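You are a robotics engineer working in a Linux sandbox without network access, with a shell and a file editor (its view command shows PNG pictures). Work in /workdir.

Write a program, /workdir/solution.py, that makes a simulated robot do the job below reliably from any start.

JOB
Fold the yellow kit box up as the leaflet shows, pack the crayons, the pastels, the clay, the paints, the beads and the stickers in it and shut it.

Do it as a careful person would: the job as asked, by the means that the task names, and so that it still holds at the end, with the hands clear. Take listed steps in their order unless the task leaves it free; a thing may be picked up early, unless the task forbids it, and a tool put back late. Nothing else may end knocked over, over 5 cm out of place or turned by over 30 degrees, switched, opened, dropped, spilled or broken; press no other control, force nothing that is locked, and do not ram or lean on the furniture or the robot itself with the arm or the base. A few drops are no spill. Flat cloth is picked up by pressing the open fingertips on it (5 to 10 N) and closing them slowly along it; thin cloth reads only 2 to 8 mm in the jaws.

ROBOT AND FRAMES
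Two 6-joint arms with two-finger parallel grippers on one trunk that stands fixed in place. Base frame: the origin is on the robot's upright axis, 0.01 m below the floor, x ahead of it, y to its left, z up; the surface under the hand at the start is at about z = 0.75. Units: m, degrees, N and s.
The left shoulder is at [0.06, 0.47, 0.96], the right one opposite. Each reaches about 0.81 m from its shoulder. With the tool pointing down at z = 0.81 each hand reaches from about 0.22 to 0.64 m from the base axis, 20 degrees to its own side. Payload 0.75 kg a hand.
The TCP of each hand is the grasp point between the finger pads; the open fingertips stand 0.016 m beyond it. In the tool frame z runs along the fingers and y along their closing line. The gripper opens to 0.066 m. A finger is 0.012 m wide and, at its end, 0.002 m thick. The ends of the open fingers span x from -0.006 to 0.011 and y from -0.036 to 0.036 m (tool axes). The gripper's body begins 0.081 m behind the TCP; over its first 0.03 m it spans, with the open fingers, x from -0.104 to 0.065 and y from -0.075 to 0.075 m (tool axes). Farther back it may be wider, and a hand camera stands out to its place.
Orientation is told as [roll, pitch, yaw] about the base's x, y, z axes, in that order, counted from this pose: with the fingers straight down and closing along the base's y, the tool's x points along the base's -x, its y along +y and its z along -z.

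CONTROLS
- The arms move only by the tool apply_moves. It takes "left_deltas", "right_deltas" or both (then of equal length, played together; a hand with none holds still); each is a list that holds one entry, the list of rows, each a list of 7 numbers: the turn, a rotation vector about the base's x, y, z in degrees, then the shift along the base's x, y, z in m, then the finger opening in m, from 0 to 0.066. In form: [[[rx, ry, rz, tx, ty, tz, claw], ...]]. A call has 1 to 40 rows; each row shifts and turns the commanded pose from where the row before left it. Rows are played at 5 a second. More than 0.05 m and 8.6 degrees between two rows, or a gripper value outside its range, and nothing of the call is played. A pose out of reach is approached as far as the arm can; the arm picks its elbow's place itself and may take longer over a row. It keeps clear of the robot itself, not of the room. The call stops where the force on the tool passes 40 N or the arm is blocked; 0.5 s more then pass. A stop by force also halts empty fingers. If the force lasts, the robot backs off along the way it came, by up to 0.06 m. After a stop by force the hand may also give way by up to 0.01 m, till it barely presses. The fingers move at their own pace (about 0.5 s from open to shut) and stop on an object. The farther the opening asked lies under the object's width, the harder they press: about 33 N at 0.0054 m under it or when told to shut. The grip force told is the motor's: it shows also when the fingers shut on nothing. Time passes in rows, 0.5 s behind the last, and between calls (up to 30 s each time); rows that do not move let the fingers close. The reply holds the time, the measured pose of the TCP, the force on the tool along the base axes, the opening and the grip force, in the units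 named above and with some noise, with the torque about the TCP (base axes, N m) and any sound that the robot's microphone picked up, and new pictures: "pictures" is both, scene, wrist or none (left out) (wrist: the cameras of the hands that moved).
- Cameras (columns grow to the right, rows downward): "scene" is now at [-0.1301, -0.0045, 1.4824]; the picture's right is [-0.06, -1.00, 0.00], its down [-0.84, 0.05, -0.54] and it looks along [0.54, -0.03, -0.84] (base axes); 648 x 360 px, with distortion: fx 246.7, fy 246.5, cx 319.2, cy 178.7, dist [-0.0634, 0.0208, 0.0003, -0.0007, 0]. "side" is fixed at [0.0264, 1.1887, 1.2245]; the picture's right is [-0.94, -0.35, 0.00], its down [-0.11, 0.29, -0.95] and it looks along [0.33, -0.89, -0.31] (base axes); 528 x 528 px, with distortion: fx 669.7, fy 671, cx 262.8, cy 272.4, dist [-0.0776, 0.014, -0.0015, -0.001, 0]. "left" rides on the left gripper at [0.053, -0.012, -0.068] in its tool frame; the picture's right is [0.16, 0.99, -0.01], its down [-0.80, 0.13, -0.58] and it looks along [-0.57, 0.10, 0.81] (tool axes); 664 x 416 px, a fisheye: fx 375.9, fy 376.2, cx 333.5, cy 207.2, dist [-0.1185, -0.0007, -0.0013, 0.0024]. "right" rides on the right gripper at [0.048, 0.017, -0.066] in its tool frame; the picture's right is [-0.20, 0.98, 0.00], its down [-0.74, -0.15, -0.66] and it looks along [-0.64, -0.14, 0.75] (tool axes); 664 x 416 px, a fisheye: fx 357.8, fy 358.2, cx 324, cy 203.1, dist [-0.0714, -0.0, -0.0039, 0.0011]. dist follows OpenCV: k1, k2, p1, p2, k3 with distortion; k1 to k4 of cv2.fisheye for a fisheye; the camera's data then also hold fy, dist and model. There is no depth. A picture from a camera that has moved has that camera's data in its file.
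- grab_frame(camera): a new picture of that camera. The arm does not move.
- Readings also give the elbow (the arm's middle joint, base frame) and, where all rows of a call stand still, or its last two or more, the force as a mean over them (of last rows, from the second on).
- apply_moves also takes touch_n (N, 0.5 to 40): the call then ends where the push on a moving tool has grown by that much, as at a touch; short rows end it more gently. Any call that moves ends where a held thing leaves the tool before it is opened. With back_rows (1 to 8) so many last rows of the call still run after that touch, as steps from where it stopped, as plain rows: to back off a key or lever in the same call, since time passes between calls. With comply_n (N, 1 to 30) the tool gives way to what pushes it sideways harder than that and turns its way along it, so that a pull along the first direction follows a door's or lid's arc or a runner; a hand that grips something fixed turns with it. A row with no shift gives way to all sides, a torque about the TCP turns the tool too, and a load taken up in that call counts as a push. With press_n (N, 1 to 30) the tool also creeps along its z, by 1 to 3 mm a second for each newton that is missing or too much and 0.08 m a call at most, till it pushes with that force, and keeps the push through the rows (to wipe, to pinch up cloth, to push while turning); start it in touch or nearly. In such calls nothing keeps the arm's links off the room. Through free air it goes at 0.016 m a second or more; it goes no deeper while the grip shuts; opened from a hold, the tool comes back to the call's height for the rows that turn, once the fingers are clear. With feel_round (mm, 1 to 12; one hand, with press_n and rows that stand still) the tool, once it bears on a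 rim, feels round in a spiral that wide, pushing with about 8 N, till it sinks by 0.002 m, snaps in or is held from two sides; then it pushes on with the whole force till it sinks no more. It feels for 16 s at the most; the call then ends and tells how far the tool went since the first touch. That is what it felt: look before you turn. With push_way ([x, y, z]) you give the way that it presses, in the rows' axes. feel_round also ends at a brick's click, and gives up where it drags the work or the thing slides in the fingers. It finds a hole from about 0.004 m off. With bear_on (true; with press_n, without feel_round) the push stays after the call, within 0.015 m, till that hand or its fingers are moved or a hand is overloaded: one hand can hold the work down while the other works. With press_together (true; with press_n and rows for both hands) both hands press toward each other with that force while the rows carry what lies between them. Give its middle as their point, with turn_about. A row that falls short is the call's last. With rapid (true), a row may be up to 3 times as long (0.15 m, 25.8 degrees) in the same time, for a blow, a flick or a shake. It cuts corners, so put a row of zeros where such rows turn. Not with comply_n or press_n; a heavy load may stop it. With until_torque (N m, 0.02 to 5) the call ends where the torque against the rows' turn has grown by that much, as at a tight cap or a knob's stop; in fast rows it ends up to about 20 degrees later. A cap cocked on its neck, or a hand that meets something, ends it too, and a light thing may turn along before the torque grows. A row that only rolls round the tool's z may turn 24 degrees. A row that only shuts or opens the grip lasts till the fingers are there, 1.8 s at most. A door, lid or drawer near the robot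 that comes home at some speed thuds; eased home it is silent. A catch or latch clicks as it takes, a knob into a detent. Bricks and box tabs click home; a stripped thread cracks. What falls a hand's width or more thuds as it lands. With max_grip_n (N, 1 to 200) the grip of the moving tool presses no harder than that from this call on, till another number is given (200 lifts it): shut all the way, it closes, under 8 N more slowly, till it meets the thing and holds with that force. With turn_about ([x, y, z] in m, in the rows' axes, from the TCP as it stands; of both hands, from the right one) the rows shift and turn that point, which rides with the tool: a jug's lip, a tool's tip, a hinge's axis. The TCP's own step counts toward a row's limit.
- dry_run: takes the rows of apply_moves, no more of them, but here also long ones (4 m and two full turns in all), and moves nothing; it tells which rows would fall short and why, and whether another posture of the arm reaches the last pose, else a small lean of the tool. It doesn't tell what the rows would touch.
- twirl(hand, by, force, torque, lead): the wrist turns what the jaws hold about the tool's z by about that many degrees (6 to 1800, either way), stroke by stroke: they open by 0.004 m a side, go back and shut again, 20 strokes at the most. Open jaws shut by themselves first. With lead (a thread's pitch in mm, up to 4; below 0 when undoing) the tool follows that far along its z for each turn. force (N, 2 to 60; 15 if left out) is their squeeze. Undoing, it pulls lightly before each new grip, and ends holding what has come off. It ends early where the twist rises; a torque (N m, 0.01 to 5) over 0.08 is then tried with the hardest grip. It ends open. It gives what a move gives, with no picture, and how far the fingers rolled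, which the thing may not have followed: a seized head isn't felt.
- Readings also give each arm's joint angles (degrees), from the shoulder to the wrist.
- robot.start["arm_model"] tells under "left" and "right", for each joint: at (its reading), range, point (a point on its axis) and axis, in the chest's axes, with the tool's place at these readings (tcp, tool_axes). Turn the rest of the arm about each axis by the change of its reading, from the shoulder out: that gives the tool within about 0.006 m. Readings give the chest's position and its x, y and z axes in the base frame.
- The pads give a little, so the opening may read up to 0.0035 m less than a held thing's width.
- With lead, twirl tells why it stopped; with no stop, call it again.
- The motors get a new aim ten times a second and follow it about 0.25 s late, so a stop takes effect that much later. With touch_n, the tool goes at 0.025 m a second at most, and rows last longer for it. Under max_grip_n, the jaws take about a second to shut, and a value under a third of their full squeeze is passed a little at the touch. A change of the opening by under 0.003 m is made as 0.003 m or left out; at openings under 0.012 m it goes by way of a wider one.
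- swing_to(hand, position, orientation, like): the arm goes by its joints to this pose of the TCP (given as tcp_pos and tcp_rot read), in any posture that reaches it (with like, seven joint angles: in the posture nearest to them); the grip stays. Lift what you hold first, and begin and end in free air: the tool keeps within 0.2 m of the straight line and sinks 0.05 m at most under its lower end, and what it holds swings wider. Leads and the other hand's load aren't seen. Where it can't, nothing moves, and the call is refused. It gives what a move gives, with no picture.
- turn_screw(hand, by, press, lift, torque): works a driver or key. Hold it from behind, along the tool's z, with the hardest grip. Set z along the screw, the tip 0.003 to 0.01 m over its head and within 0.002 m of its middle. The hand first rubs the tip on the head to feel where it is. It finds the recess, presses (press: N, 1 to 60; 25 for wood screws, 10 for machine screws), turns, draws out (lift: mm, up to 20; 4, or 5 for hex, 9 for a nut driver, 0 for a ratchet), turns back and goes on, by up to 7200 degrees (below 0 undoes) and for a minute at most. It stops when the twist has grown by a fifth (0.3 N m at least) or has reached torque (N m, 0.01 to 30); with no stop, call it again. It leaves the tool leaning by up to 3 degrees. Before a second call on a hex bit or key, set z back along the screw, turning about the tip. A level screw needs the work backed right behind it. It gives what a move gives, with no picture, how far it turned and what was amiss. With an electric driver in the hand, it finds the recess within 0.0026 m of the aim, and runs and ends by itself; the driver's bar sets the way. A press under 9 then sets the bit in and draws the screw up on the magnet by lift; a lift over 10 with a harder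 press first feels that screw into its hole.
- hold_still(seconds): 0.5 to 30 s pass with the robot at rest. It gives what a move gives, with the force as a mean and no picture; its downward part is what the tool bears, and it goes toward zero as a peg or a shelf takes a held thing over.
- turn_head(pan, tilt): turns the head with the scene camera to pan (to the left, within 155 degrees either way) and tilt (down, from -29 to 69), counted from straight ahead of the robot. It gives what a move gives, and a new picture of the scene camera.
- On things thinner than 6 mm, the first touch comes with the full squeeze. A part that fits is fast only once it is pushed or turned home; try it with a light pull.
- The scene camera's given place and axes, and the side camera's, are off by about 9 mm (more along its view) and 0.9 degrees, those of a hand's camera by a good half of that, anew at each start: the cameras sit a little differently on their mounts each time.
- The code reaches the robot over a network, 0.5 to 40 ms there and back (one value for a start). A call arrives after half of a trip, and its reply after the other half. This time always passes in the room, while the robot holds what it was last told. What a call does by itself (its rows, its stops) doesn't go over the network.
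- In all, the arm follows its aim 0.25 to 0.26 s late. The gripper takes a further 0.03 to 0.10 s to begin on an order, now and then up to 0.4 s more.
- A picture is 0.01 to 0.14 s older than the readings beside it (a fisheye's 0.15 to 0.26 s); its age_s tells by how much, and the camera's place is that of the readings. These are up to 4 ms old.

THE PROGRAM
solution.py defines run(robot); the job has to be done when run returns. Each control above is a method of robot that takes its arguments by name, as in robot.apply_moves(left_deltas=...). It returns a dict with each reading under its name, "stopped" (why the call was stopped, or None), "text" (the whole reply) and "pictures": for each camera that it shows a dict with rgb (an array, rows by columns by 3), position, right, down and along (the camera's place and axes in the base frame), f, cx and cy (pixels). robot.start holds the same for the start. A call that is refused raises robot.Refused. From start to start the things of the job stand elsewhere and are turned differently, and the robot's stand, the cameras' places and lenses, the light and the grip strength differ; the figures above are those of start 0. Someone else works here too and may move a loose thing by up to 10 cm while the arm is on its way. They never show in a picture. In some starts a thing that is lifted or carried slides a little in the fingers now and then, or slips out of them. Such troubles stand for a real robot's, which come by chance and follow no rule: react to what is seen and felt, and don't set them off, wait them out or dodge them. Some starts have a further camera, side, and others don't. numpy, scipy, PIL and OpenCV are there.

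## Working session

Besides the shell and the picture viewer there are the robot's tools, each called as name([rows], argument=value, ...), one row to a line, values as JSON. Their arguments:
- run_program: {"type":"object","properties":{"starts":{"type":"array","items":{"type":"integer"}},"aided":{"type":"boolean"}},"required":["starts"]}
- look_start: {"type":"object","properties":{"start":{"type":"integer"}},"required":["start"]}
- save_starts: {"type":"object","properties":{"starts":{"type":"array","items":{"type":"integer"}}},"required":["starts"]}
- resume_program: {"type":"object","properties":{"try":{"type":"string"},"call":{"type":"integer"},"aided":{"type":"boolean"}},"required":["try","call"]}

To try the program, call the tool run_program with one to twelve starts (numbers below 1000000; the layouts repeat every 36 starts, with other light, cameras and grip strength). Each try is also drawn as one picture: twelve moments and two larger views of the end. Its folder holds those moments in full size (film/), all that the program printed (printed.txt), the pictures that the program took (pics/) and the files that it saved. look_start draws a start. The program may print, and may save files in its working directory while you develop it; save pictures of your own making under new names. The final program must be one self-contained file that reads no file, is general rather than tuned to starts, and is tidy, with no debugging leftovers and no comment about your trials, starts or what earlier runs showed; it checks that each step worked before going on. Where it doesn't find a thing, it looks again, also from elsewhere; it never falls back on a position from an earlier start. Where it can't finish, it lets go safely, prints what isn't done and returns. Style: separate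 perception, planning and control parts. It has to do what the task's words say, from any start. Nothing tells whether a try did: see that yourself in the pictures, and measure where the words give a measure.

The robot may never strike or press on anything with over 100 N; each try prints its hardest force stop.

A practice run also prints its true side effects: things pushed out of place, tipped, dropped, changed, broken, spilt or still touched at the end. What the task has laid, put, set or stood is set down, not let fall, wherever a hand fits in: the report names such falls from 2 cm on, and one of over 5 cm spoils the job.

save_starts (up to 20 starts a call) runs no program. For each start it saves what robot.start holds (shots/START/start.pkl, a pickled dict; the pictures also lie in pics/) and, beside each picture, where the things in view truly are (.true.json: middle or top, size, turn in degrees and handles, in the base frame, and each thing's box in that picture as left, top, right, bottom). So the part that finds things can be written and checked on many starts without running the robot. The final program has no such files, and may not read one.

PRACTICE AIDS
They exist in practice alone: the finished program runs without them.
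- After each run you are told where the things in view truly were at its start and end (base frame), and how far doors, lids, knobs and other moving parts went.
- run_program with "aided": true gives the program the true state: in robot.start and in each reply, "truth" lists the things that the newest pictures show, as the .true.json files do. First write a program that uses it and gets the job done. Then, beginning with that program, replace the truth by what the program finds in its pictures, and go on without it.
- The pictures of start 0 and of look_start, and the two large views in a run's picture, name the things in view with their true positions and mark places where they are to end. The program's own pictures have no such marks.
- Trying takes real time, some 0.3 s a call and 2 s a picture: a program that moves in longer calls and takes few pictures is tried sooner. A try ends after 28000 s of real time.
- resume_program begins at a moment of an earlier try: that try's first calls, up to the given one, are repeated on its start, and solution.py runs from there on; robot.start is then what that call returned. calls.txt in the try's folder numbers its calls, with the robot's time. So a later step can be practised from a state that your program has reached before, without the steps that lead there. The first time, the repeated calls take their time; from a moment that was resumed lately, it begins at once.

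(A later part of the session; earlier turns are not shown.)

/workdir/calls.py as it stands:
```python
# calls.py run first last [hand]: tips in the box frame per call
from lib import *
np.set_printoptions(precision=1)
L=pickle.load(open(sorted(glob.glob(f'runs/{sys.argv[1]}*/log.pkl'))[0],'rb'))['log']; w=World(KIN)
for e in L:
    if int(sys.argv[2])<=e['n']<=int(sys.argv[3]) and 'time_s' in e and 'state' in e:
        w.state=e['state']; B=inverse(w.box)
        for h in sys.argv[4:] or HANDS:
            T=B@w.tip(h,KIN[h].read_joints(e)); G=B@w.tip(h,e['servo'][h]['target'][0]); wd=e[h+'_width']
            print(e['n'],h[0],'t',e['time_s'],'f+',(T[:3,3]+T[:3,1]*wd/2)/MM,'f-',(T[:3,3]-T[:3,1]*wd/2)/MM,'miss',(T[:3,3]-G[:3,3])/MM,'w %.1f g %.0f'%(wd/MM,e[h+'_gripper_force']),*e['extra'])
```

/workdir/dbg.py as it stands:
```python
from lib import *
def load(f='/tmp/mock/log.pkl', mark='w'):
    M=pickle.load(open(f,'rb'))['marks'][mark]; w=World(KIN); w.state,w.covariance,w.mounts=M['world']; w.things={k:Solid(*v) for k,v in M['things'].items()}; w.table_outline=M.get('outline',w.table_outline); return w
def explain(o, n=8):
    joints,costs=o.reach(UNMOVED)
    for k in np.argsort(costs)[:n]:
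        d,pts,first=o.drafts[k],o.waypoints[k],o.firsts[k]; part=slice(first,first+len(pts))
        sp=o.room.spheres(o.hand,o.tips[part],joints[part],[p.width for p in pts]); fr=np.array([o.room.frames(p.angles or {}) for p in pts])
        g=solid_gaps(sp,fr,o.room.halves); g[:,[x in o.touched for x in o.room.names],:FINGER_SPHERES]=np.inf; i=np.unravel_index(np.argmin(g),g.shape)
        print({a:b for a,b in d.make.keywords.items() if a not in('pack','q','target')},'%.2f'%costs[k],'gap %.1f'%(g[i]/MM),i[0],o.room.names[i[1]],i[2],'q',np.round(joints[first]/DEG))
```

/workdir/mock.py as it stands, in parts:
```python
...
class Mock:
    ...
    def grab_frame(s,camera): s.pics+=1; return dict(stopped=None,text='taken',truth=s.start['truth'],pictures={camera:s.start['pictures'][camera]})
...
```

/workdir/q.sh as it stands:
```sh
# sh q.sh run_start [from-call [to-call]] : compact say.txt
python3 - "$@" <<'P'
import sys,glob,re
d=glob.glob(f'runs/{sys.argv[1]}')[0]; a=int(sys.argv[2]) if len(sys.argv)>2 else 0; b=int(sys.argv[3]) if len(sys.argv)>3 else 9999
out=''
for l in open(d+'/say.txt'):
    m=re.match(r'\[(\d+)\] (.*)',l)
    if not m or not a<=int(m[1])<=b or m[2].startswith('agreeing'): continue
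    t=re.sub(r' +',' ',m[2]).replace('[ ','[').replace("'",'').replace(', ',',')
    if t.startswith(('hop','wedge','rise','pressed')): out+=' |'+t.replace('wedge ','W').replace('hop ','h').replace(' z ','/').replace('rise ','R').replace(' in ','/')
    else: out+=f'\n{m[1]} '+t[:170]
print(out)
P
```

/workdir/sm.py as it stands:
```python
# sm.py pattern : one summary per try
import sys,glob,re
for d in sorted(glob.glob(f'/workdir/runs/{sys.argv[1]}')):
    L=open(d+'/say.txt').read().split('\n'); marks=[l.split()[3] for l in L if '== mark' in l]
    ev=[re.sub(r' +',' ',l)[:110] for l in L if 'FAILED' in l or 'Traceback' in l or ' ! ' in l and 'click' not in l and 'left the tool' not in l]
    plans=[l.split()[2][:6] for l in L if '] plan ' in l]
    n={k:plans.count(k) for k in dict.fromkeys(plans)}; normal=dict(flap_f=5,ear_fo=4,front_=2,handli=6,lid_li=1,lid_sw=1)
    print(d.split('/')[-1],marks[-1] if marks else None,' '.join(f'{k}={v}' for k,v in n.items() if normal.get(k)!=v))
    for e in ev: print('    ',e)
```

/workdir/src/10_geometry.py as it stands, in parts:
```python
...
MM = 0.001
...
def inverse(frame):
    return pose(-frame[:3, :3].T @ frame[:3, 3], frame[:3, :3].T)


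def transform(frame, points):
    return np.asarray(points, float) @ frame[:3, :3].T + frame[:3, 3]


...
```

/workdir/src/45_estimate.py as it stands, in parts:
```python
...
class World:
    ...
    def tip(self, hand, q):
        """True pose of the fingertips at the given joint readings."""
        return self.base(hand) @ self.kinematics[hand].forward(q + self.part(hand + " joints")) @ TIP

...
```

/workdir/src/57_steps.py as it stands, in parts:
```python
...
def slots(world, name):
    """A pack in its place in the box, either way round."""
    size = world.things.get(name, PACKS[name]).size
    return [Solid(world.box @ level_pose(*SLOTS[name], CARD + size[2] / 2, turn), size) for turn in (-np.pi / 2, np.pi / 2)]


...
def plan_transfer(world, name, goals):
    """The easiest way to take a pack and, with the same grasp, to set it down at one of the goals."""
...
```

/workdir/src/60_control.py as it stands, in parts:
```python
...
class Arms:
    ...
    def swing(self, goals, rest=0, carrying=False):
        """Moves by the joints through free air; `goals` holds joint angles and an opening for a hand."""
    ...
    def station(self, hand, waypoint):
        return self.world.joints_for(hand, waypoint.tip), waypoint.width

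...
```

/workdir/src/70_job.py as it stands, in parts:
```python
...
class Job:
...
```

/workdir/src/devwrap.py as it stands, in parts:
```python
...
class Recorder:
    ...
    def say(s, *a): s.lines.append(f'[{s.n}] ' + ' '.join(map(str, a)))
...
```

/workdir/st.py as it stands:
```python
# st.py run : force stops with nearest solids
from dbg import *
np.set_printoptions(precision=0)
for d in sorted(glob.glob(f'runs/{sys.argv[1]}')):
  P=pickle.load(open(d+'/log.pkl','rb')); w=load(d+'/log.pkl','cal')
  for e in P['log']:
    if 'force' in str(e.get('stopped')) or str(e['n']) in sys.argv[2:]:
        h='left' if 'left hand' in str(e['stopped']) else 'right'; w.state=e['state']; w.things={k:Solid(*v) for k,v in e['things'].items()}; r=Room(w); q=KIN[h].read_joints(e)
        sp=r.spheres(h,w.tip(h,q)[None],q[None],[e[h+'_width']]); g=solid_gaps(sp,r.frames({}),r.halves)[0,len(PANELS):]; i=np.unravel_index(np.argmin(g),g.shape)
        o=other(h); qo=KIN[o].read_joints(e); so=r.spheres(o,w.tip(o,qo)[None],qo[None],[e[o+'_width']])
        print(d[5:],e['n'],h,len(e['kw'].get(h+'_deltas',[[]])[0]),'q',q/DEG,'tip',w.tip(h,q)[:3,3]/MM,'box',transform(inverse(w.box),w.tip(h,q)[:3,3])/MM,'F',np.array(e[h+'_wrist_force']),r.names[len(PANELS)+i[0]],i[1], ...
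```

```bash
cd /workdir && python3 sm.py '070*'
```

```text
070_start32 l draggi=6 handli=7 raking=1 lid_sw=3
     [623] FAILED the fingers have missed the pack
     [685] FAILED the lid has slipped from the fingers
     [701] ! stopped in row 14 (right hand): FORCE at 51 N (the readings are from a
     [701] FAILED stopped in row 14 (right hand): the force on the tool passed its limit at 51 N (
070_start41 l flap_f=6 draggi=5 handli=7 raking=1
     [579] FAILED the fingers have missed the pack
070_start50 w flap_f=6 draggi=14 handli=1
     [487] FAILED stopped in row 15 (left hand): the held thing left the tool; the commanded pose 
     [702] Traceback run:2526 experiment:2584 pack_box:2438 pack:2424 Failure('the crayons cannot be brought into t
070_start63 p flap_f=6 draggi=6 front_=4 handli=7 lid_sw=6
     [194] ! stopped in row 2 (left hand): FORCE at 42 N (the readings are from aft
     [194] FAILED stopped in row 2 (left hand): the force on the tool passed its limit at 42 N (th
     [214] ! stopped in row 2 (left hand): FORCE at 41 N (the readings are from aft
     [214] FAILED stopped in row 2 (left hand): the force on the tool passed its limit at 41 N (th
     [320] ! stopped in row 4 (left hand): FORCE at 40 N (the readings are from aft
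     [320] FAILED stopped in row 4 (left hand): the force on the tool passed its limit at 40 N (th
     [587] FAILED stopped in row 4 (left hand): the held thing left the tool; the commanded pose i
     [699] FAILED the lid has slipped from the fingers
     [716] ! stopped in row 11 (right hand): FORCE at 47 N (the readings are from a
     [716] FAILED stopped in row 11 (right hand): the force on the tool passed its limit at 47 N (
     [732] ! stopped in row 12 (right hand): FORCE at 50 N (the readings are from a
     [732] FAILED stopped in row 12 (right hand): the force on the tool passed its limit at 50 N (
     [750] ! stopped in row 12 (right hand): FORCE at 52 N (the readings are from a
     [750] FAILED stopped in row 12 (right hand): the force on the tool passed its limit at 52 N (
     [768] ! stopped in row 14 (right hand): FORCE at 54 N (the readings are from a
     [768] FAILED stopped in row 14 (right hand): the force on the tool passed its limit at 54 N (
     [799] ! stopped in row 11 (right hand): FORCE at 53 N (the readings are from a
     [799] FAILED stopped in row 11 (right hand): the force on the tool passed its limit at 53 N (
     [806] Traceback run:2526 experiment:2584 shut_box:2449 Failure('the lid does not stay shut')
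070_start65 p draggi=4 handli=9 lid_pr=5
     [488] FAILED the fingers have missed the pack
     [555] FAILED the fingers have missed the pack
     [661] FAILED the lid does not go down
     [675] FAILED the lid does not go down
     [688] FAILED the lid does not go down
     [701] FAILED the lid does not go down
     [717] FAILED the lid does not go down
     [730] FAILED the lid does not go down
     [737] Traceback run:2526 experiment:2584 shut_box:2449 Failure('the lid does not stay shut')
070_start66 p draggi=5 handli=10 raking=1 lid_sw=6
     [596] FAILED the fingers have missed the pack
     [643] FAILED stopped in row 1 (right hand): the held thing left the tool; the commanded pose 
     [739] FAILED the lid has slipped from the fingers
     [760] FAILED the lid has slipped from the fingers
     [780] FAILED the lid has slipped from the fingers
     [800] FAILED the lid has slipped from the fingers
     [819] FAILED the lid has slipped from the fingers
     [841] FAILED the lid has slipped from the fingers
     [848] Traceback run:2526 experiment:2584 shut_box:2449 Failure('the lid does not stay shut')
070_start72 l draggi=7
070_start76 l flap_f=6 draggi=5 handli=7 raking=1
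070_start88 w flap_f=7 draggi=4 handli=2
     [635] Traceback run:2526 experiment:2584 pack_box:2438 pack:2424 Failure('the stickers cannot be brought into 
070_start91 l draggi=4
070_start93 p draggi=13 raking=2 lid_sw=6
     [760] FAILED the lid has slipped from the fingers
     [779] FAILED the lid has slipped from the fingers
     [839] ! stopped in row 12 (right hand): FORCE at 60 N (the readings are from a
     [839] FAILED stopped in row 12 (right hand): the force on the tool passed its limit at 60 N (
     [858] ! stopped in row 12 (right hand): FORCE at 52 N (the readings are from a
     [858] FAILED stopped in row 12 (right hand): the force on the tool passed its limit at 52 N (
     [888] ! stopped in row 11 (right hand): FORCE at 58 N (the readings are from a
     [888] FAILED stopped in row 11 (right hand): the force on the tool passed its limit at 58 N (
     [895] Traceback run:2526 experiment:2584 shut_box:2449 Failure('the lid does not stay shut')
070_start98 l draggi=6 raking=1
```

```bash
cd /workdir && for s in 66:700:790 63:660:720 93:720:830 32:650:740; do IFS=: read a b c <<< "$s"; echo "== $a"; sh q.sh 070_start$a $b $c | grep -v "pack \|FAILED st" | cut -c1-150; done; for s in 41 72 76 91 98 65; do sh q.sh 070_start$s | grep -A2 "plan lid_sw" | grep -v "!.stopped"| cut -c1-120; done
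```

```text
== 66

708 == mark p t 1574.8
708 plan lid_lifti r 0.05 [right lid wing,0.025,25,-1] l 0.51 [0.03,30,1] |hop! -1.6
725 seen err 2.3 -1.1 0.2 iw=100/93 bw=11/-0 l=-0/15 lf=40/52 rbe=86/73
725 plan lid_swing r 1.05 [-0.02,0,-1,45] l 0.53 [0.04,30,1] |hop! -3.6
739 seen err 2.0 0.4 -0.0 wt=80/86 iw=100/93 bw=0/-0 l=30/nan rbe=86/77
739 FAILED the lid has slipped from the fingers
746 seen err 2.3 -0.3 0.2 wt=80/86 iw=100/93 bw=-1/-0 l=33/32 lf=42/52 rbe=86/77
746 plan lid_swing r 0.35 [-0.02,0,-1,45] l 0.54 [0.04,30,1] |hop! -2.3
760 seen err 1.4 0.5 0.1 wt=80/87 iw=100/92 bw=-5/-0 l=36/nan rbe=86/77
760 FAILED the lid has slipped from the fingers
767 seen err 2.3 -0.2 -0.0 wt=80/87 iw=100/92 bw=-3/-0 l=32/29 lf=40/52 rbe=86/77 lbe=94/88
767 plan lid_swing r 0.55 [-0.02,0,-1,45] l 0.54 [0.04,30,1] |hop! -2.2
780 seen err 1.7 0.6 0.0 wt=80/87 iw=100/92 bw=-7/-0 l=37/nan rbe=86/77 lbe=94/88
780 FAILED the lid has slipped from the fingers
787 seen err 2.4 -0.1 -0.0 wt=80/87 iw=100/92 bw=-2/-0 l=29/28 lf=39/52 rbe=86/77 lbe=94/88
787 plan lid_swing r 0.52 [0,-10,-1,45] l 0.85 [0.04,38,1] |hop! -2.9
== 63

669 seen err 0.8 0.2 -0.1 lf=41/54 rbe=91/85
669 plan lid_lifti r 0.06 [right lid wing,0.025,35,-1] l 0.60 [0.04,30,1] |hop! -0.3
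686 seen err 1.3 -1.1 0.2 bw=14/14 lf=46/54
686 plan lid_swing r 1.07 [-0.02,0,-1,45] l 0.61 [0.04,30,1] |hop! -0.2
699 seen err 1.5 -28.3 -0.1 bw=72/90 l=52/70 lf=46/54
699 FAILED the lid has slipped from the fingers
706 seen err 0.5 0.7 0.3 bw=51/48 l=39/40
706 plan lid_swing r 0.03 [0,0,-1,45] l 0.60 [0.05,30,1] |hop! -0.9
716 ! stopped in row 11 (right hand): FORCE at 47 N (the readings are from a
== 93

729 seen err -0.7 -0.4 0.2 lf=40/52 lbe=99/89
729 plan lid_lifti r 0.06 [right lid wing,0.025,15,-1] l 0.39 [0.03,30,-1] |hop! 1.6
748 seen err -1.0 -0.4 0.3 bw=14/16 lbe=99/89
748 plan lid_swing r 0.19 [0,0,-1,45] l 0.40 [0.03,30,-1] |hop! 2.5
760 seen err 0.5 -15.1 0.1 bw=65/90 l=45/70
760 FAILED the lid has slipped from the fingers
767 seen err -0.5 4.3 0.5 bw=48/49 l=43/40 lbe=99/90
767 plan lid_swing r 0.03 [0.02,0,-1,38] l 0.50 [0.04,30,-1] |hop! 2.5
779 seen err -0.6 -8.0 0.2 bw=63/nan l=51/118 lf=51/58 rlw=99/162
779 FAILED the lid has slipped from the fingers
786 seen err -0.1 0.3 0.3 bw=40/38 l=58/60 lbe=99/90
786 plan dragging r 0.05 [right side,0,0,1] |hop! 1.4
798 seen err -0.2 0.9 0.4 lbe=99/90
798 plan lid_swing r 0.04 [0,0,-1,45] l 0.50 [0.03,30,1] |hop! 2.1
810 seen err -1.3 23.1 0.7 bw=95/36 l=71/113 lf=46/53 rbe=89/132 rlw=101/145 lbe=99/130 llw=104/147 |pressed 1.1 |pressed -8.2
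830 seen err 0.8 -0.7 0.2 bw=41/nan l=61/61 lf=86/49 rlw=101/88 llw=107/100
830 plan lid_swing r 0.05 [0.02,0,-1,45] l 1.04 [0.03,30,1]
== 32

658 == mark p t 1505.6
658 plan lid_lifti r 0.15 [left lid wing,0.025,35,1] l 1.21 [0.03,30,1] |hop! 2.8
674 seen err 0.4 -0.3 -0.1 bw=13/nan
674 plan lid_swing r 0.24 [-0.02,0,-1,45] l 1.21 [0.03,30,1] |hop! 1.4
685 seen err -31.7 -30.0 -0.4 bw=-79/90 l=-80/68
685 FAILED the lid has slipped from the fingers
692 seen err 1.3 0.8 -0.1 bw=54/49 l=35/39
692 plan lid_swing r 0.04 [-0.02,0,-1,45] l 1.00 [0.03,30,1] |hop! 0.7
701 ! stopped in row 14 (right hand): FORCE at 51 N (the readings are from a
708 seen err 2.7 -6.5 -0.0 bw=56/nan l=30/38
708 plan lid_swing r 0.08 [-0.02,10,-1,45] l 1.26 [0.03,30,1] |hop! -1.3
721 seen err 3.6 5.3 -0.2 bw=95/87 l=64/72 lf=58/52 lbe=98/90 |pressed -3.5
740 seen err 3.3 -0.4 -0.1 bw=86/nan l=91/94
740 == mark l t 1726.0
694 plan lid_swing r 0.96 [-0.02,0,-1,38] l 1.92 [0.03,38,1] |hop! -1.1
707 seen err 2.2 1.1 0.6 bw=90/nan l=70/70 |pressed -3.5
726 seen err 1.6 -0.1 0.7 bw=85/88 l=85/94 rbe=96/90 lbe=97/90 |pressed -4.1
634 plan lid_swing r 0.89 [0.02,-10,-1,45] l 0.96 [0.03,30,-1] |hop! -1.0
647 seen err 0.4 0.5 0.0 bw=90/90 l=69/67
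661 plan lid_swing r 0.12 [0,0,-1,45] l 1.22 [0.05,30,1] |hop! -0.5
673 seen err 0.6 6.1 0.0 bw=94/90 l=67/70 |pressed -1.4
692 seen err 0.2 -0.4 -0.2 bw=85/88 l=92/93
592 plan lid_swing r 0.91 [-0.02,-10,-1,45] l 0.62 [0.03,30,1] |hop! -1.2
606 seen err -0.2 5.4 -0.0 bw=93/90 l=71/70 lf=43/51
640 plan lid_swing r 0.51 [-0.02,0,-1,45] l 0.88 [0.03,30,1] |hop! -2.1
653 seen err 0.5 1.5 0.1 bw=91/90 l=68/66 |pressed -2.2
672 seen err 0.8 -1.7 -0.1 bw=85/88 l=94/94
635 plan lid_swing r 0.58 [-0.02,-10,-1,45] l 0.60 [0.03,30,1] |hop! 1.5
648 seen err -1.7 2.2 0.4 bw=89/90 l=69/65 |pressed 9.6 |pressed 9.3 |pressed 9.1
661 FAILED the lid does not go down
```

```bash
cd /workdir && python3 calls.py 070_start66 729 736 right | cut -c1-170; echo; python3 calls.py 070_start63 690 696 right | cut -c1-170; echo;  python3 calls.py 070_start93 751 757 right | cut -c1-170; ls runs/070_start66/pics | tail -40 | tr '\n' ' '; python3 sv.py 070_start66:739 070_start63:699 070_start93:760
```

```text
729 r t 1630.9 f+ [-18.7 297.6  90.7] f- [-19.1 340.2  40.4] miss [ 1.1  0.8 -1.3] w 65.9 g 0
730 r t 1631.8 f+ [-20.  297.7  91. ] f- [-20.3 340.2  40.7] miss [-0.1  0.8 -1. ] w 65.9 g 0
731 r t 1633.3 f+ [-20.1 297.7  91. ] f- [-20.4 340.2  40.7] miss [-0.2  0.8 -1. ] w 65.9 g 0
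732 r t 1634.2 f+ [-20.1 297.7  91. ] f- [-20.4 340.2  40.7] miss [-0.2  0.8 -1. ] w 65.9 g 0
733 r t 1642.8 f+ [-20.4 -19.2 229.9] f- [-20.1  27.6 183.4] miss [-0.2  1.6 -7.8] w 65.9 g 0
734 r t 1644.3 f+ [-19.    0.4 207.2] f- [-18.9  25.9 181.9] miss [ 1.1 -0.3 -9.1] w 35.9 g 0
735 r t 1647.4 f+ [-18.9   0.5 207.2] f- [-18.8  26.  181.9] miss [ 1.1 -0.2 -9.1] w 35.9 g 0
736 r t 1650.7 f+ [-19.8   2.4  94. ] f- [-19.8  11.5  85.7] miss [ 0.2 -0.4 -4.9] w 12.3 g 0

690 r t 1564.8 f+ [-19.6 294.4  99.8] f- [-19.6 336.7  49.1] miss [ 0.4 -0.8 -0.4] w 66.0 g 0
691 r t 1566.4 f+ [-19.6 294.4  99.8] f- [-19.6 336.7  49.1] miss [ 0.4 -0.8 -0.4] w 66.0 g 0
692 r t 1567.3 f+ [-19.6 294.4  99.8] f- [-19.6 336.7  49.1] miss [ 0.4 -0.8 -0.4] w 66.0 g 0
693 r t 1575.8 f+ [-20.  -16.5 230.3] f- [-19.4  30.5 184.1] miss [ 0.3  4.4 -7.2] w 66.0 g 0
694 r t 1577.4 f+ [-17.5  -0.2 207.7] f- [-17.4  22.7 184.7] miss [ 2.6 -3.4 -6.2] w 32.4 g 2
695 r t 1580.5 f+ [-17.4  -0.2 207.3] f- [-17.2  22.4 184.5] miss [ 2.7 -3.6 -6.5] w 32.1 g 2
696 r t 1583.9 f+ [-17.3  -0.   97. ] f- [-17.4  10.1  88.1] miss [ 2.7 -2.3 -2.2] w 13.5 g 0

751 r t 1658.0 f+ [  0.  294.3  98.8] f- [  0.1 336.5  48.6] miss [ 0.  -1.2 -0.2] w 65.6 g 0
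752 r t 1659.5 f+ [  0.1 294.3  98.7] f- [  0.2 336.4  48.5] miss [ 0.1 -1.2 -0.3] w 65.6 g 0
753 r t 1660.4 f+ [  0.1 294.3  98.7] f- [  0.2 336.4  48.5] miss [ 0.1 -1.2 -0.3] w 65.6 g 0
754 r t 1668.9 f+ [ -0.7 -17.1 232. ] f- [ -0.1  29.7 186. ] miss [-0.4  3.7 -5.5] w 65.6 g 0
755 r t 1670.4 f+ [  1.3   4.7 210.1] f- [  1.4  25.5 189.3] miss [ 1.4 -0.6 -1.7] w 29.4 g 2
756 r t 1673.8 f+ [  1.6   4.3 209.7] f- [  1.6  25.  188.9] miss [ 1.6 -1.1 -2.1] w 29.4 g 2
757 r t 1677.2 f+ [ 1.2  2.8 98.3] f- [ 1.2 11.9 90.2] miss [ 1.2  0.  -0.5] w 12.2 g 0
820_scene.json 820_scene.png 822_left.json 822_left.png 826_scene.json 826_scene.png 828_left.json 828_left.png 829_right.json 829_right.png 840_scene.json 840_scene.png 842_left.json 842_left.png 846_scene.json 846_scene.png 848_left.json 848_left.png 849_right.json 849_right.png 859_scene.json 859_scene.png 861_left.json 861_left.png 865_scene.json 865_scene.png 867_left.json 867_left.png 868_right.json 868_right.png 881_scene.json 881_scene.png 883_left.json 883_left.png 887_scene.json 887_scene.png 889_left.json 889_left.png 890_right.json 890_right.png 070_start66:739 {'bw': (0, -0.0), 'l': (32, nan)}
070_start63:699 {'bw': (72, 90.0), 'l': (52, 70.0)}
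070_start93:760 {'bw': (65, 90.0), 'l': (45, 70.0)}
```

View /workdir/v/m.png

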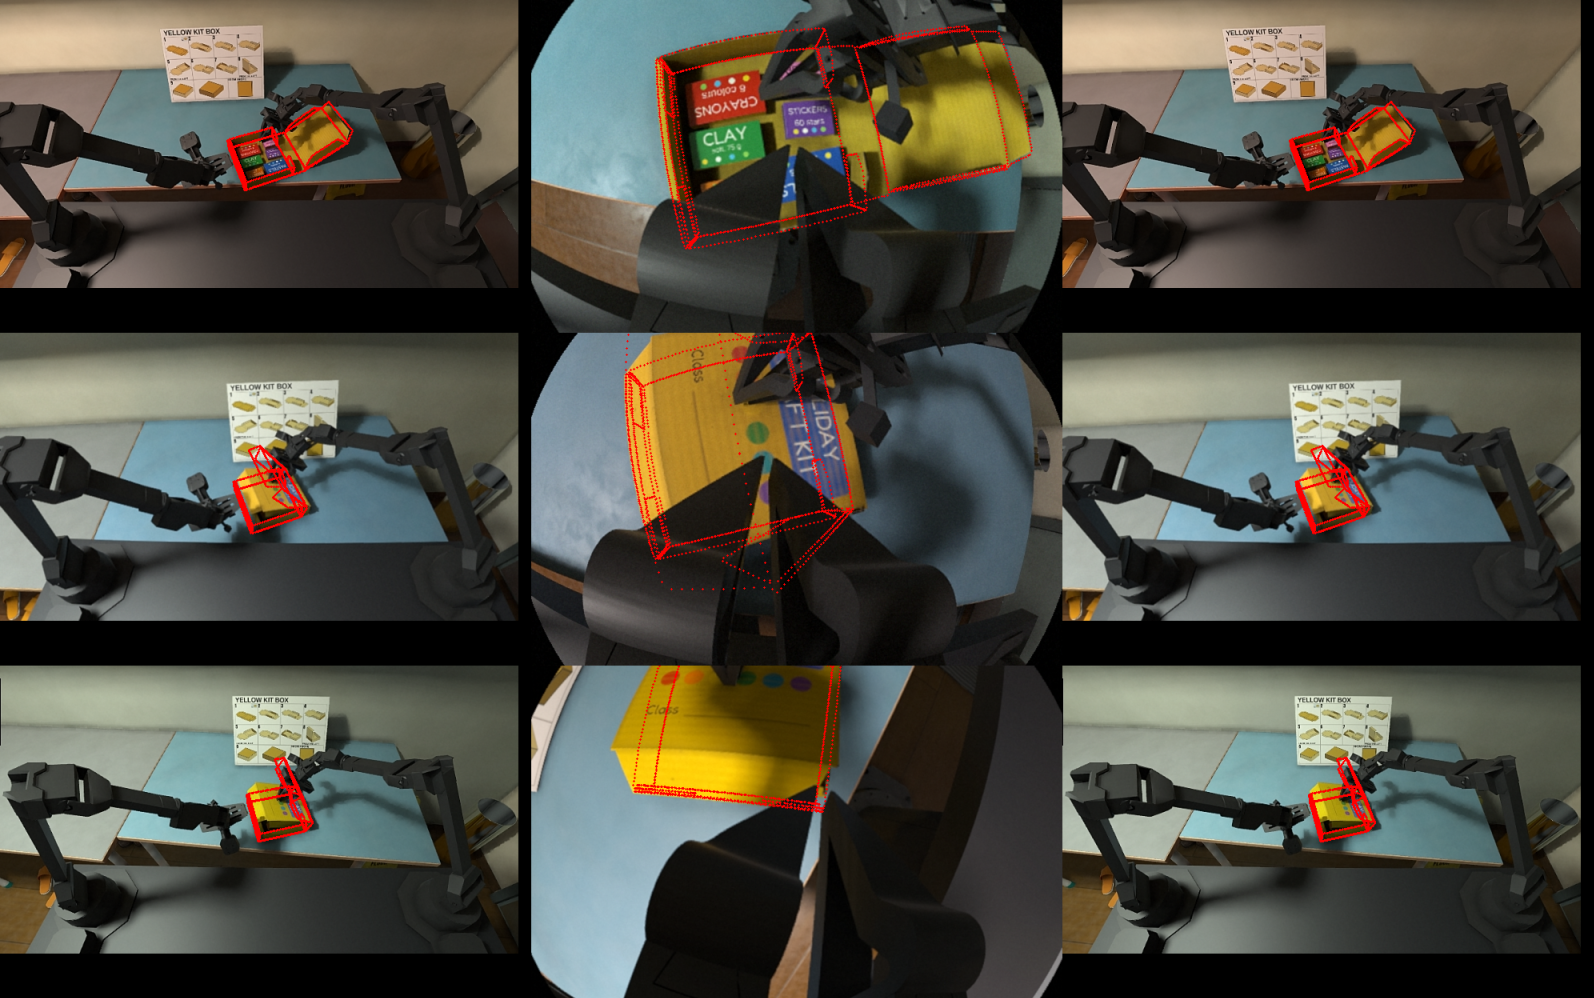

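```bash
cd /workdir && sh q.sh 070_start66 | grep -n "rbe=" | cut -c1-110 | head -5; sh q.sh 070_start66 585 700 | cut -c1-130; python3 st.py '070_start63' | cut -c1-175; for d in runs/070*; do sh q.sh ${d#runs/} | grep -A1 "back ear" | grep -o "[lr]be=[0-9]*/[0-9a-z]*" | tr '\n' ' '; done
```

```text
5:70 seen err 0.5 1.0 -0.0 rs=85/86 rfe=5/-12 rbe=-13/-12
24:225 seen err 1.2 0.9 -0.3 rbe=89/88
76:652 seen err 1.8 -1.4 -0.1 lf=42/52 rbe=85/74
77:663 seen err 2.0 -0.8 -0.1 lf=42/52 rbe=85/74
78:674 seen err 1.6 -1.0 -0.1 lf=40/52 rbe=86/74

589 pack paints err [2.2 -2.8 0.1] turn 1 w 30 in box [-404.9 -342.6 8.4]
589 plan handling l 0.84 [-12,1] |hop! -1.6
596 FAILED the fingers have missed the pack
603 pack paints err [-0. -1.7 -0.1] turn 0 w 29 in box [-363.1 -281.9 8.4]
603 plan handling l 0.52 [12,-1] |hop! -2.2
624 pack paints err [-2. -3.7 0.6] turn -5 w 32 in box [57.4 -37.7 11.4]
629 seen err 1.6 -0.9 -0.1 lf=44/52
632 pack crayons err [-0.5 -0.8 1.1] turn 0 w 49 in box [-46.8 -27.1 10.4]
635 pack pastels err [-0.5 1.1 1.3] turn -0 w 44 in box [48.3 52.8 11.4]
635 plan handling r 0.05 [0,1] |hop! -0.5
643 ! stopped in row 1 (right hand): the held thing left the tool; the comma
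643 FAILED stopped in row 1 (right hand): the held thing left the tool; the commanded pose 
652 seen err 1.8 -1.4 -0.1 lf=42/52 rbe=85/74
663 seen err 2.0 -0.8 -0.1 lf=42/52 rbe=85/74
674 seen err 1.6 -1.0 -0.1 lf=40/52 rbe=86/74
677 pack pastels err [-0.3 0.2 1.2] turn 0 w 43 in box [47.4 56.4 11.4]
677 plan handling r 0.05 [0,1] |hop! -2.6
696 pack pastels err [-0.5 -0.4 1.3] turn 0 w 44 in box [53.5 43.6 11.4]
699 pack clay err [-0.4 -0.9 1.6] turn 0 w 38 in box [6.3 -33. 12.4]
070_start63 194 left 13 q [-38.  38.  83.  -4.  59. -33.] tip [437. 154. 788.] box [  0. -73.  53.] F [-8.  6.  2.] leaflet 30 110 other 56 N (the readings are from after the 
070_start63 214 left 13 q [-38.  38.  82.  -4.  59. -35.] tip [443. 150. 791.] box [ -6. -70.  56.] F [-9.  8.  3.] leaflet 30 109 other 56 N (the readings are from after the 
070_start63 320 left 0 q [ -58.   62.   51.  -23.   46. -133.] tip [ 353. -126.  741.] box [ 40. 167.   6.] F [-2.  4.  3.] base plate 20 89 other 80 N (the readings are from 
070_start63 716 right 14 q [43. 36. 70. 40. 61. 10.] tip [396.   9. 914.] box [-13. -17. 178.] F [2. 1. 3.] leaflet 30 192 other 127 7 N (the readings are from after the stop)
070_start63 732 right 14 q [46. 37. 69. 39. 47. 11.] tip [419.  48. 917.] box [-38. -17. 182.] F [-3. -3.  3.] leaflet 30 196 other 136 0 N (the readings are from after the st
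070_start63 750 right 14 q [50. 41. 63. 38. 49. 14.] tip [399.  79. 917.] box [-16. -15. 182.] F [-2. -3.  3.] leaflet 30 207 other 128 2 N (the readings are from after the st
070_start63 768 right 14 q [54. 41. 65. 40. 34. 13.] tip [401. 118. 919.] box [-17. -16. 184.] F [-0. -1.  3.] base plate 31 193 other 128 4 N (the readings are from after the
070_start63 799 right 14 q [43. 39. 64. 38. 67.  7.] tip [396.  11. 915.] box [-32. -16. 180.] F [-2. -2.  1.] leaflet 30 190 other 125 3 N (the readings are from after the st
rbe=87/nan lbe=98/nan rbe=96/nan rbe=96/90 lbe=97/nan rbe=91/nan lbe=92/86 rbe=91/85 lbe=86/88 lbe=94/89 rbe=90/95 rbe=89/88 lbe=97/88 lbe=91/84 rbe=92/nan lbe=81/91 rbe=87/90 lbe=81/91 rbe=91/nan lbe=87/89 lbe=95/85 rbe=96/nan lbe=95/85 lbe=102/90 rbe=88/nan lbe=102/89 lbe=90/87 rbe=92/90 
```

```bash
cd /workdir && python3 calls.py 070_start66 639 644 right | cut -c1-150; echo; python3 calls.py 070_start50 484 488 left | cut -c1-150; echo; python3 calls.py 070_start63 585 588 left | cut -c1-150; echo; sh q.sh 070_start50 470 560 | cut -c1-130; sh q.sh 070_start66 | grep "pack pastels" | cut -c1-130; cat runs/070_start50/printed.txt | head; ls runs/070_start50
```

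```text
639 r t 1433.0 f+ [79.1 50.4 33.4] f- [17.4 54.5 33.7] miss [-0.1  0.8  0.3] w 61.9 g 0
640 r t 1434.1 f+ [76.4 49.4 17.9] f- [15.4 53.8 18.6] miss [-2.4 -0.   7. ] w 61.2 g 0
641 r t 1437.2 f+ [65.7 50.4 17.3] f- [21.3 53.5 18.1] miss [-4.8  0.3  6.4] w 44.6 g 10
642 r t 1438.6 f+ [68.6 52.  89.7] f- [27.7 54.8 89.9] miss [-0.2  1.8 -1.5] w 41.0 g 0
643 r t 1439.4 f+ [60.6 52.6 90.5] f- [35.2 54.3 90.7] miss [-4.1 11.5 -0.7] w 25.5 g 0 stopped in row 1 (right hand): the held thing left the tool; t
644 r t 1442.0 f+ [47.7 53.  90.6] f- [47.7 53.  90.6] miss [-0.2 -0.5  0. ] w 0.0 g 16

484 l t 1127.1 f+ [ 172.7 -441.8    7.5] f- [ 121.1 -400.6    7.2] miss [ 2.  -0.7 -0.4] w 66.1 g 0
485 l t 1130.2 f+ [ 166.3 -437.6    7.1] f- [ 125.4 -404.7    7.1] miss [ 0.9 -0.6 -0.6] w 52.5 g 9
486 l t 1131.6 f+ [ 169.  -437.8   83.4] f- [ 128.1 -404.8   83.1] miss [ 3.6 -0.8 -4.5] w 52.5 g 9
487 l t 1135.9 f+ [-24.5 -24.8  87.6] f- [-58.7 -24.7  87.4] miss [ 5.4  0.3 -3.2] w 34.2 g 0 stopped in row 15 (left hand): the held thing left the t
488 l t 1138.4 f+ [-41.6 -24.7  87.5] f- [-41.6 -24.7  87.5] miss [0. 0. 0.] w 0.0 g 5

585 l t 1308.4 f+ [ -47.2 -405.6    6.9] f- [ -29.2 -362.     6.9] miss [-0.4  0.   0.6] w 47.1 g 0
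586 l t 1311.8 f+ [ -44.1 -397.5    6.5] f- [ -33.1 -370.2    6.5] miss [-0.8 -0.1  0.2] w 29.4 g 8
587 l t 1313.7 f+ [ -40.1 -390.9   83.2] f- [ -35.7 -380.1   83.2] miss [-0.1 -1.7 -3.1] w 11.7 g 0 stopped in row 4 (left hand): the held thing left 
588 l t 1316.2 f+ [ -37.8 -385.3   83.3] f- [ -37.8 -385.3   83.3] miss [0.1 0.2 0.1] w 0.0 g 0


471 seen err 0.1 -0.4 0.2 lf=43/51 lbe=93/86
479 pack crayons err [-0.4 0.6 1.9] turn -0 w 51 in box [144.4 -420. 6.9]
479 plan handling l 0.69 [12,1] |hop! -1.1
487 ! stopped in row 15 (left hand): the held thing left the tool; the comma
487 FAILED stopped in row 15 (left hand): the held thing left the tool; the commanded pose 
501 pack crayons err [6.3 -418.6 -3. ] turn -23 w 39 in box [-38.3 -21.1 9.9]
501 plan dragging l 0.05 [right side,0,0,-1] |hop! -4.4
514 seen err 0.8 -0.5 0.0 lf=42/51 lbe=93/86
526 pack crayons err [7. -491.6 -3. ] turn -14 w 39 in box [-39.6 -20.2 9.9]
526 plan dragging l 0.06 [right side,0.05,0,-1] |hop! -2.8
539 seen err 0.7 -0.3 -0.0 lf=41/51
551 pack crayons err [6.6 -416.6 -3. ] turn -15 w 39 in box [-40. -20.8 9.9]
551 plan dragging l 0.05 [right side,0.05,0,-1] |hop! -4.9
404 pack pastels err [-4.7 -0.4 1.5] turn -2 w 45 in box [23.3 389.5 8.4]
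433 pack pastels False True
438 pack pastels err [-5.2 2. 1.8] turn 0 w 46 in box [17.5 395.1 8.4]
450 pack pastels err [-5. 0.5 1.7] turn 1 w 45 in box [-59. 443.4 8.4]
473 pack pastels err [-0. -0.8 1.3] turn 1 w 44 in box [50.3 45.2 11.4]
635 pack pastels err [-0.5 1.1 1.3] turn -0 w 44 in box [48.3 52.8 11.4]
677 pack pastels err [-0.3 0.2 1.2] turn 0 w 43 in box [47.4 56.4 11.4]
696 pack pastels err [-0.5 -0.4 1.3] turn 0 w 44 in box [53.5 43.6 11.4]
calls.txt
film
film.png
log.pkl
pics
printed.txt
say.txt
solution.py
```

```bash
cd /workdir && cat > src/e19.py <<'P'
def where(tag, name):
    R.grab_frame(camera='left'); t = [t for t in R.truth if t['name'] == name]; a = R.ctx; B = inverse(a.world.box)
    R.say(tag, 'tip', transform(B, a.tip('left')[:3, 3]) / MM, 'w %.1f' % (a.servos['left'].width / MM), *[(transform(B @ R.offset, x['centre']) / MM, x.get('tilt')) for x in t])
def experiment(a, w):
    j = Job(a); _, _, take, put = plan_transfer(w, 'crayons', slots(w, 'crayons'))
    j.play('grip', take, max_grip_n=GRIP, rest=7); where('grip', 'crayons')
    j.play('lift', take); where('lift', 'crayons')
    play = a.play
    def pieces(rows, *x, **k):
        a.play = play
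        for i in range(0, len(rows['left']), 2):
            play({'left': rows['left'][i:i + 2]}); where('row %d' % i, 'crayons')
    a.play = pieces
    a.swing({'left': a.station('left', put.stroke['lift'][-1])})
GRIP = 10
P
python3 build.py e19.py 070_start50 484
```

```text
resume 070_start50 call 484
```

resume_program(try="070_start50", call=484, aided=true)

```text
start 50: the program ran to its end; ended at 1142 s after 23 calls; force stops 0; side effects: kit crayons was dropped, not set down; crayons was let fall 7 cm into its place; picture: runs/071_start50/film.png
truly, at the start (base frame, m): yellow kit box middle [0.443, 0.137, 0.734], turned 178.0 degrees; crayons middle [0.318, 0.474, 0.741], turned -138.0 degrees; yellow kit box inside top [0.443, 0.135, 0.736], turned 178.0 degrees; pastels middle [0.654, -0.35, 0.742], turned 104.0 degrees; clay middle [0.455, 0.42, 0.743], turned -113.0 degrees; paints middle [0.438, -0.362, 0.742], turned -131.0 degrees; beads middle [0.631, -0.115, 0.743], turned -78.0 degrees; stickers middle [0.552, 0.46, 0.741], turned -88.0 degrees; yellow kit box right lid wing middle [0.326, -0.092, 0.734], turned to 0.0 degrees (shut 90.0, open 0.0); yellow kit box right back ear middle [0.319, 0.024, 0.734], turned to 0.0 degrees (shut 90.0, open 0.0); yellow kit box inner wall middle [0.448, 0.31, 0.734], turned to 0.0 degrees (shut 90.0, open 0.0); yellow kit box wall top middle [0.447, 0.282, 0.734], turned to -0.0 degrees (shut 90.0, open 0.0); yellow kit box front wall middle [0.446, 0.253, 0.734], turned to -0.0 degrees (shut 90.0, open 0.0); yellow kit box lid middle [0.437, -0.092, 0.734], turned to 0.0 degrees (shut 90.0, open 0.0); yellow kit box right front ear middle [0.325, 0.257, 0.734], turned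 to -0.0 degrees (shut 90.0, open 0.0); yellow kit box back wall middle [0.44, 0.02, 0.734], turned to -0.0 degrees (shut 90.0, open 0.0)
truly, at the end (base frame, m): yellow kit box middle [0.386, 0.034, 0.734], turned 170.0 degrees; crayons middle [0.429, 0.047, 0.744], turned -100.0 degrees; yellow kit box inside top [0.385, 0.033, 0.736], turned 170.0 degrees; pastels middle [0.654, -0.35, 0.742], turned 104.0 degrees; clay middle [0.455, 0.42, 0.743], turned -113.0 degrees; paints middle [0.434, -0.371, 0.742], turned -124.0 degrees; beads middle [0.631, -0.115, 0.743], turned -78.0 degrees; stickers middle [0.552, 0.46, 0.741], turned -88.0 degrees; yellow kit box wall top middle [0.401, 0.121, 0.785], turned to 80.7 degrees (shut 90.0, open 0.0); yellow kit box left front ear middle [0.468, 0.109, 0.76], turned to 89.6 degrees (shut 90.0, open 0.0); yellow kit box left side middle [0.481, 0.017, 0.759], turned to 88.8 degrees (shut 90.0, open 0.0); yellow kit box inner wall middle [0.401, 0.118, 0.761], turned to 98.4 degrees (shut 90.0, open 0.0); yellow kit box front wall middle [0.402, 0.125, 0.759], turned to 89.5 degrees (shut 90.0, open 0.0); yellow kit box left back ear middle [0.437, -0.067, 0.76], turned to 86.2 degrees (shut 90.0, open 0.0); yellow kit box right front ear middle [0.335, 0.133, 0.76], turned to 89.6 degrees (shut 90.0, open 0.0); yellow kit box right side middle [0.29, 0.052, 0.759], turned to 89.2 degrees (shut 90.0, open 0.0)
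truly, parts that move: yellow kit box right lid wing turns from 90 (shut) to 0 (open) degrees: 0 at the start, 0 to 172 on the way, 101.6 at the end; yellow kit box right back ear turns from 90 (shut) to 0 (open) degrees: 0 at the start, -16.2 to 155 on the way, 90.3 at the end; yellow kit box inner wall turns from 90 (shut) to 0 (open) degrees: 0 at the start, 0 to 109.3 on the way, 98.4 at the end; yellow kit box wall top turns from 90 (shut) to 0 (open) degrees: -0 at the start, -0 to 96.9 on the way, 80.7 at the end; yellow kit box front wall turns from 90 (shut) to 0 (open) degrees: -0 at the start, -0 to 92.2 on the way, 89.5 at the end; yellow kit box lid turns from 90 (shut) to 0 (open) degrees: 0 at the start, -0.1 to 0.2 on the way, -0 at the end; yellow kit box right front ear turns from 90 (shut) to 0 (open) degrees: -0 at the start, -3.1 to 134.4 on the way, 89.6 at the end; yellow kit box back wall turns from 90 (shut) to 0 (open) degrees: -0 at the start, -0.5 to 1.6 on the way, 0 at the end
```

```bash
cd /workdir && sh q.sh '071*' | cut -c1-140
```

```text
488 grip tip [145.9 -421.2 7.1] w 52.5 (array([145.6,-420.8,6.9]),0)
490 lift tip [148.8 -421.5 83.6] w 52.5 (array([148.7,-421.2,83.9]),0)
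492 row 0 tip [117.2 -410.3 88. ] w 52.5 (array([116.2,-409.8,87.9]),1)
494 row 2 tip [61.4 -373.7 90.7] w 52.5 (array([60.8,-373.1,89.9]),3)
496 row 4 tip [12.2 -323.1 91.8] w 52.5 (array([12.1,-322.9,90.9]),3)
498 row 6 tip [-25.5 -258.3 94.6] w 52.5 (array([-26.1,-257.7,92.9]),4)
500 row 8 tip [-49.6 -182.9 91.8] w 52.5 (array([-50. ,-181.7,84.9]),4)
502 row 10 tip [-54.7 -102.8 90.7] w 52.5 (array([-55.1,-102.4,82.9]),2)
503 ! stopped in row 2 (left hand): the held thing left the tool; the comman
505 row 12 tip [-46.5 -25.9 88.5] w 0.0 (array([-40.6,-19.5,9.9]),0)
507 row 14 tip [-46.5 -25.9 88.5] w 0.0 (array([-40.6,-19.5,9.9]),0)
```

```bash
cd /workdir && grep -n "def finger_section" -A28 src/20_arm.py | cut -c1-160; sh q.sh 070_start65 585 670 | cut -c1-120;  sh q.sh 070_start88 500 640 | cut -c1-120 | head -12; python3 sv.py 070_start65:668 2>/dev/null || sh q.sh 070_start65 661 675
```

```text
87:def finger_section(height, width):
88-    """Corners of the finger on the tool's +y side at a height above its tip."""
89-    near, far = 0.00764 + 0.204 * height, -0.00218 - 0.356 * height
90-    inner, outer = width / 2 + 0.0974 * height, width / 2 + 0.00174 + 0.427 * min(height, 0.058)
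91-    return np.array([[x, y, 0.016 - height] for x, y in ((near, outer), (near, inner), (far, inner), (far, outer))])
92-
93-
94-FINGER = MM * np.array([(2.4, 2, 12, 5), (1.6, 4.5, 2, 8), (6, 8, -12, 8), (-5, 8, -12, 8), (9, 12, -27, 10),
95-                        (-11, 12, -27, 10), (12, 16, -44, 13), (-15, 16, -44, 13)])
96-FINGER_SPHERES = 2 * len(FINGER)
97-BODY = MM * np.array([(x, y, -80, 19) for x in (-11, 13) for y in (-60, -30, 0, 30, 60)]
98-                     + [(-5, 0, -112, 36), (-5, 0, -152, 36), (0, 0, -200, 45), (-50, 0, -120, 20), (-82, 0, -108, 29)])
99-FINGER_EDGES = np.concatenate([finger_section(height, 0) - TIP[:3, 3] for height in np.arange(0, 0.06, MM)])
100-
101-
102-def hand_spheres(widths, mount):
103-    """For each opening, spheres around the fingers, the gripper's body and its camera, in the tool frame."""
104-    shut = np.r_[FINGER, FINGER * [1, -1, 1, 1], BODY, [[*(mount[:3, 3] - 0.008 * mount[:3, 2]), 0.017]]]
105-    spheres = np.tile(shut, (len(widths), 1, 1))
106-    spheres[:, :FINGER_SPHERES, 1] += np.outer(widths, np.repeat([0.5, -0.5], len(FINGER)))
107-    return spheres
108-
109-

588 seen err 0.6 -0.3 0.2 lf=44/52
592 pack crayons err [-0.2 -2.4 -0.6] turn 0 w 53 in box [-48.3 -32.4 13. ]
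595 pack pastels err [2.2 -2.2 -1.9] turn -1 w 41 in box [51.7 49.5 14. ]
598 pack clay err [-0. -0.6 -1.8] turn -1 w 38 in box [9.8 -26.1 16. ]
601 pack paints err [0.6 -1.5 -0.4] turn -0 w 34 in box [56.7 -40.6 13. ]
604 pack beads err [0. -0.8 -1.4] turn -1 w 36 in box [-50.3 52.6 15. ]
607 pack stickers err [0.1 -0.2 -1.5] turn 1 w 37 in box [-1.4 49. 12. ]
607 == mark p t 1338.1
607 plan dragging l 0.21 [left side,-0.05,-18,1] |hop! 4.8
619 seen err -0.3 -0.4 -0.0 lf=44/52
619 plan lid_lifti r 0.07 [left lid wing,0.025,35,1] l 0.60 [0.03,30,1] |hop! 2.3
635 seen err -0.3 0.2 0.0 bw=14/15
635 plan lid_swing r 0.58 [-0.02,-10,-1,45] l 0.60 [0.03,30,1] |hop! 1.5
648 seen err -1.7 2.2 0.4 bw=89/90 l=69/65 |pressed 9.6 |pressed 9.3 |pressed 9.1
661 FAILED the lid does not go down
668 seen err 0.1 -1.0 0.2 bw=85/87 l=91/89
668 plan lid_press l 0.07 [10,0,0] r 0.00 [array([0.3,0.1,1.4,0. ,1.5,0. ])] |hop! 1.8

501 pack beads err [1.8 -1.1 0.3] turn 1 w 38 in box [222.6 150.5 10.7]
501 plan handling r 0.27 [0,1] |hop! -0.3
525 pack beads err [-0.7 2.5 0.3] turn 1 w 38 in box [-56. 53.8 13.7]
532 seen err -1.5 -0.0 0.1
543 seen err -1.0 -0.6 -0.3
554 seen err -1.0 -0.5 -0.3
565 seen err -1.5 0.1 0.1
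576 seen err -1.1 -0.7 -0.3
587 seen err -1.4 -0.1 0.1
598 seen err -1.3 -0.1 0.1
609 seen err -1.0 -0.6 -0.3
070_start65:668 {'l': (91, 89.0), 'bw': (85, 87.0)}
```

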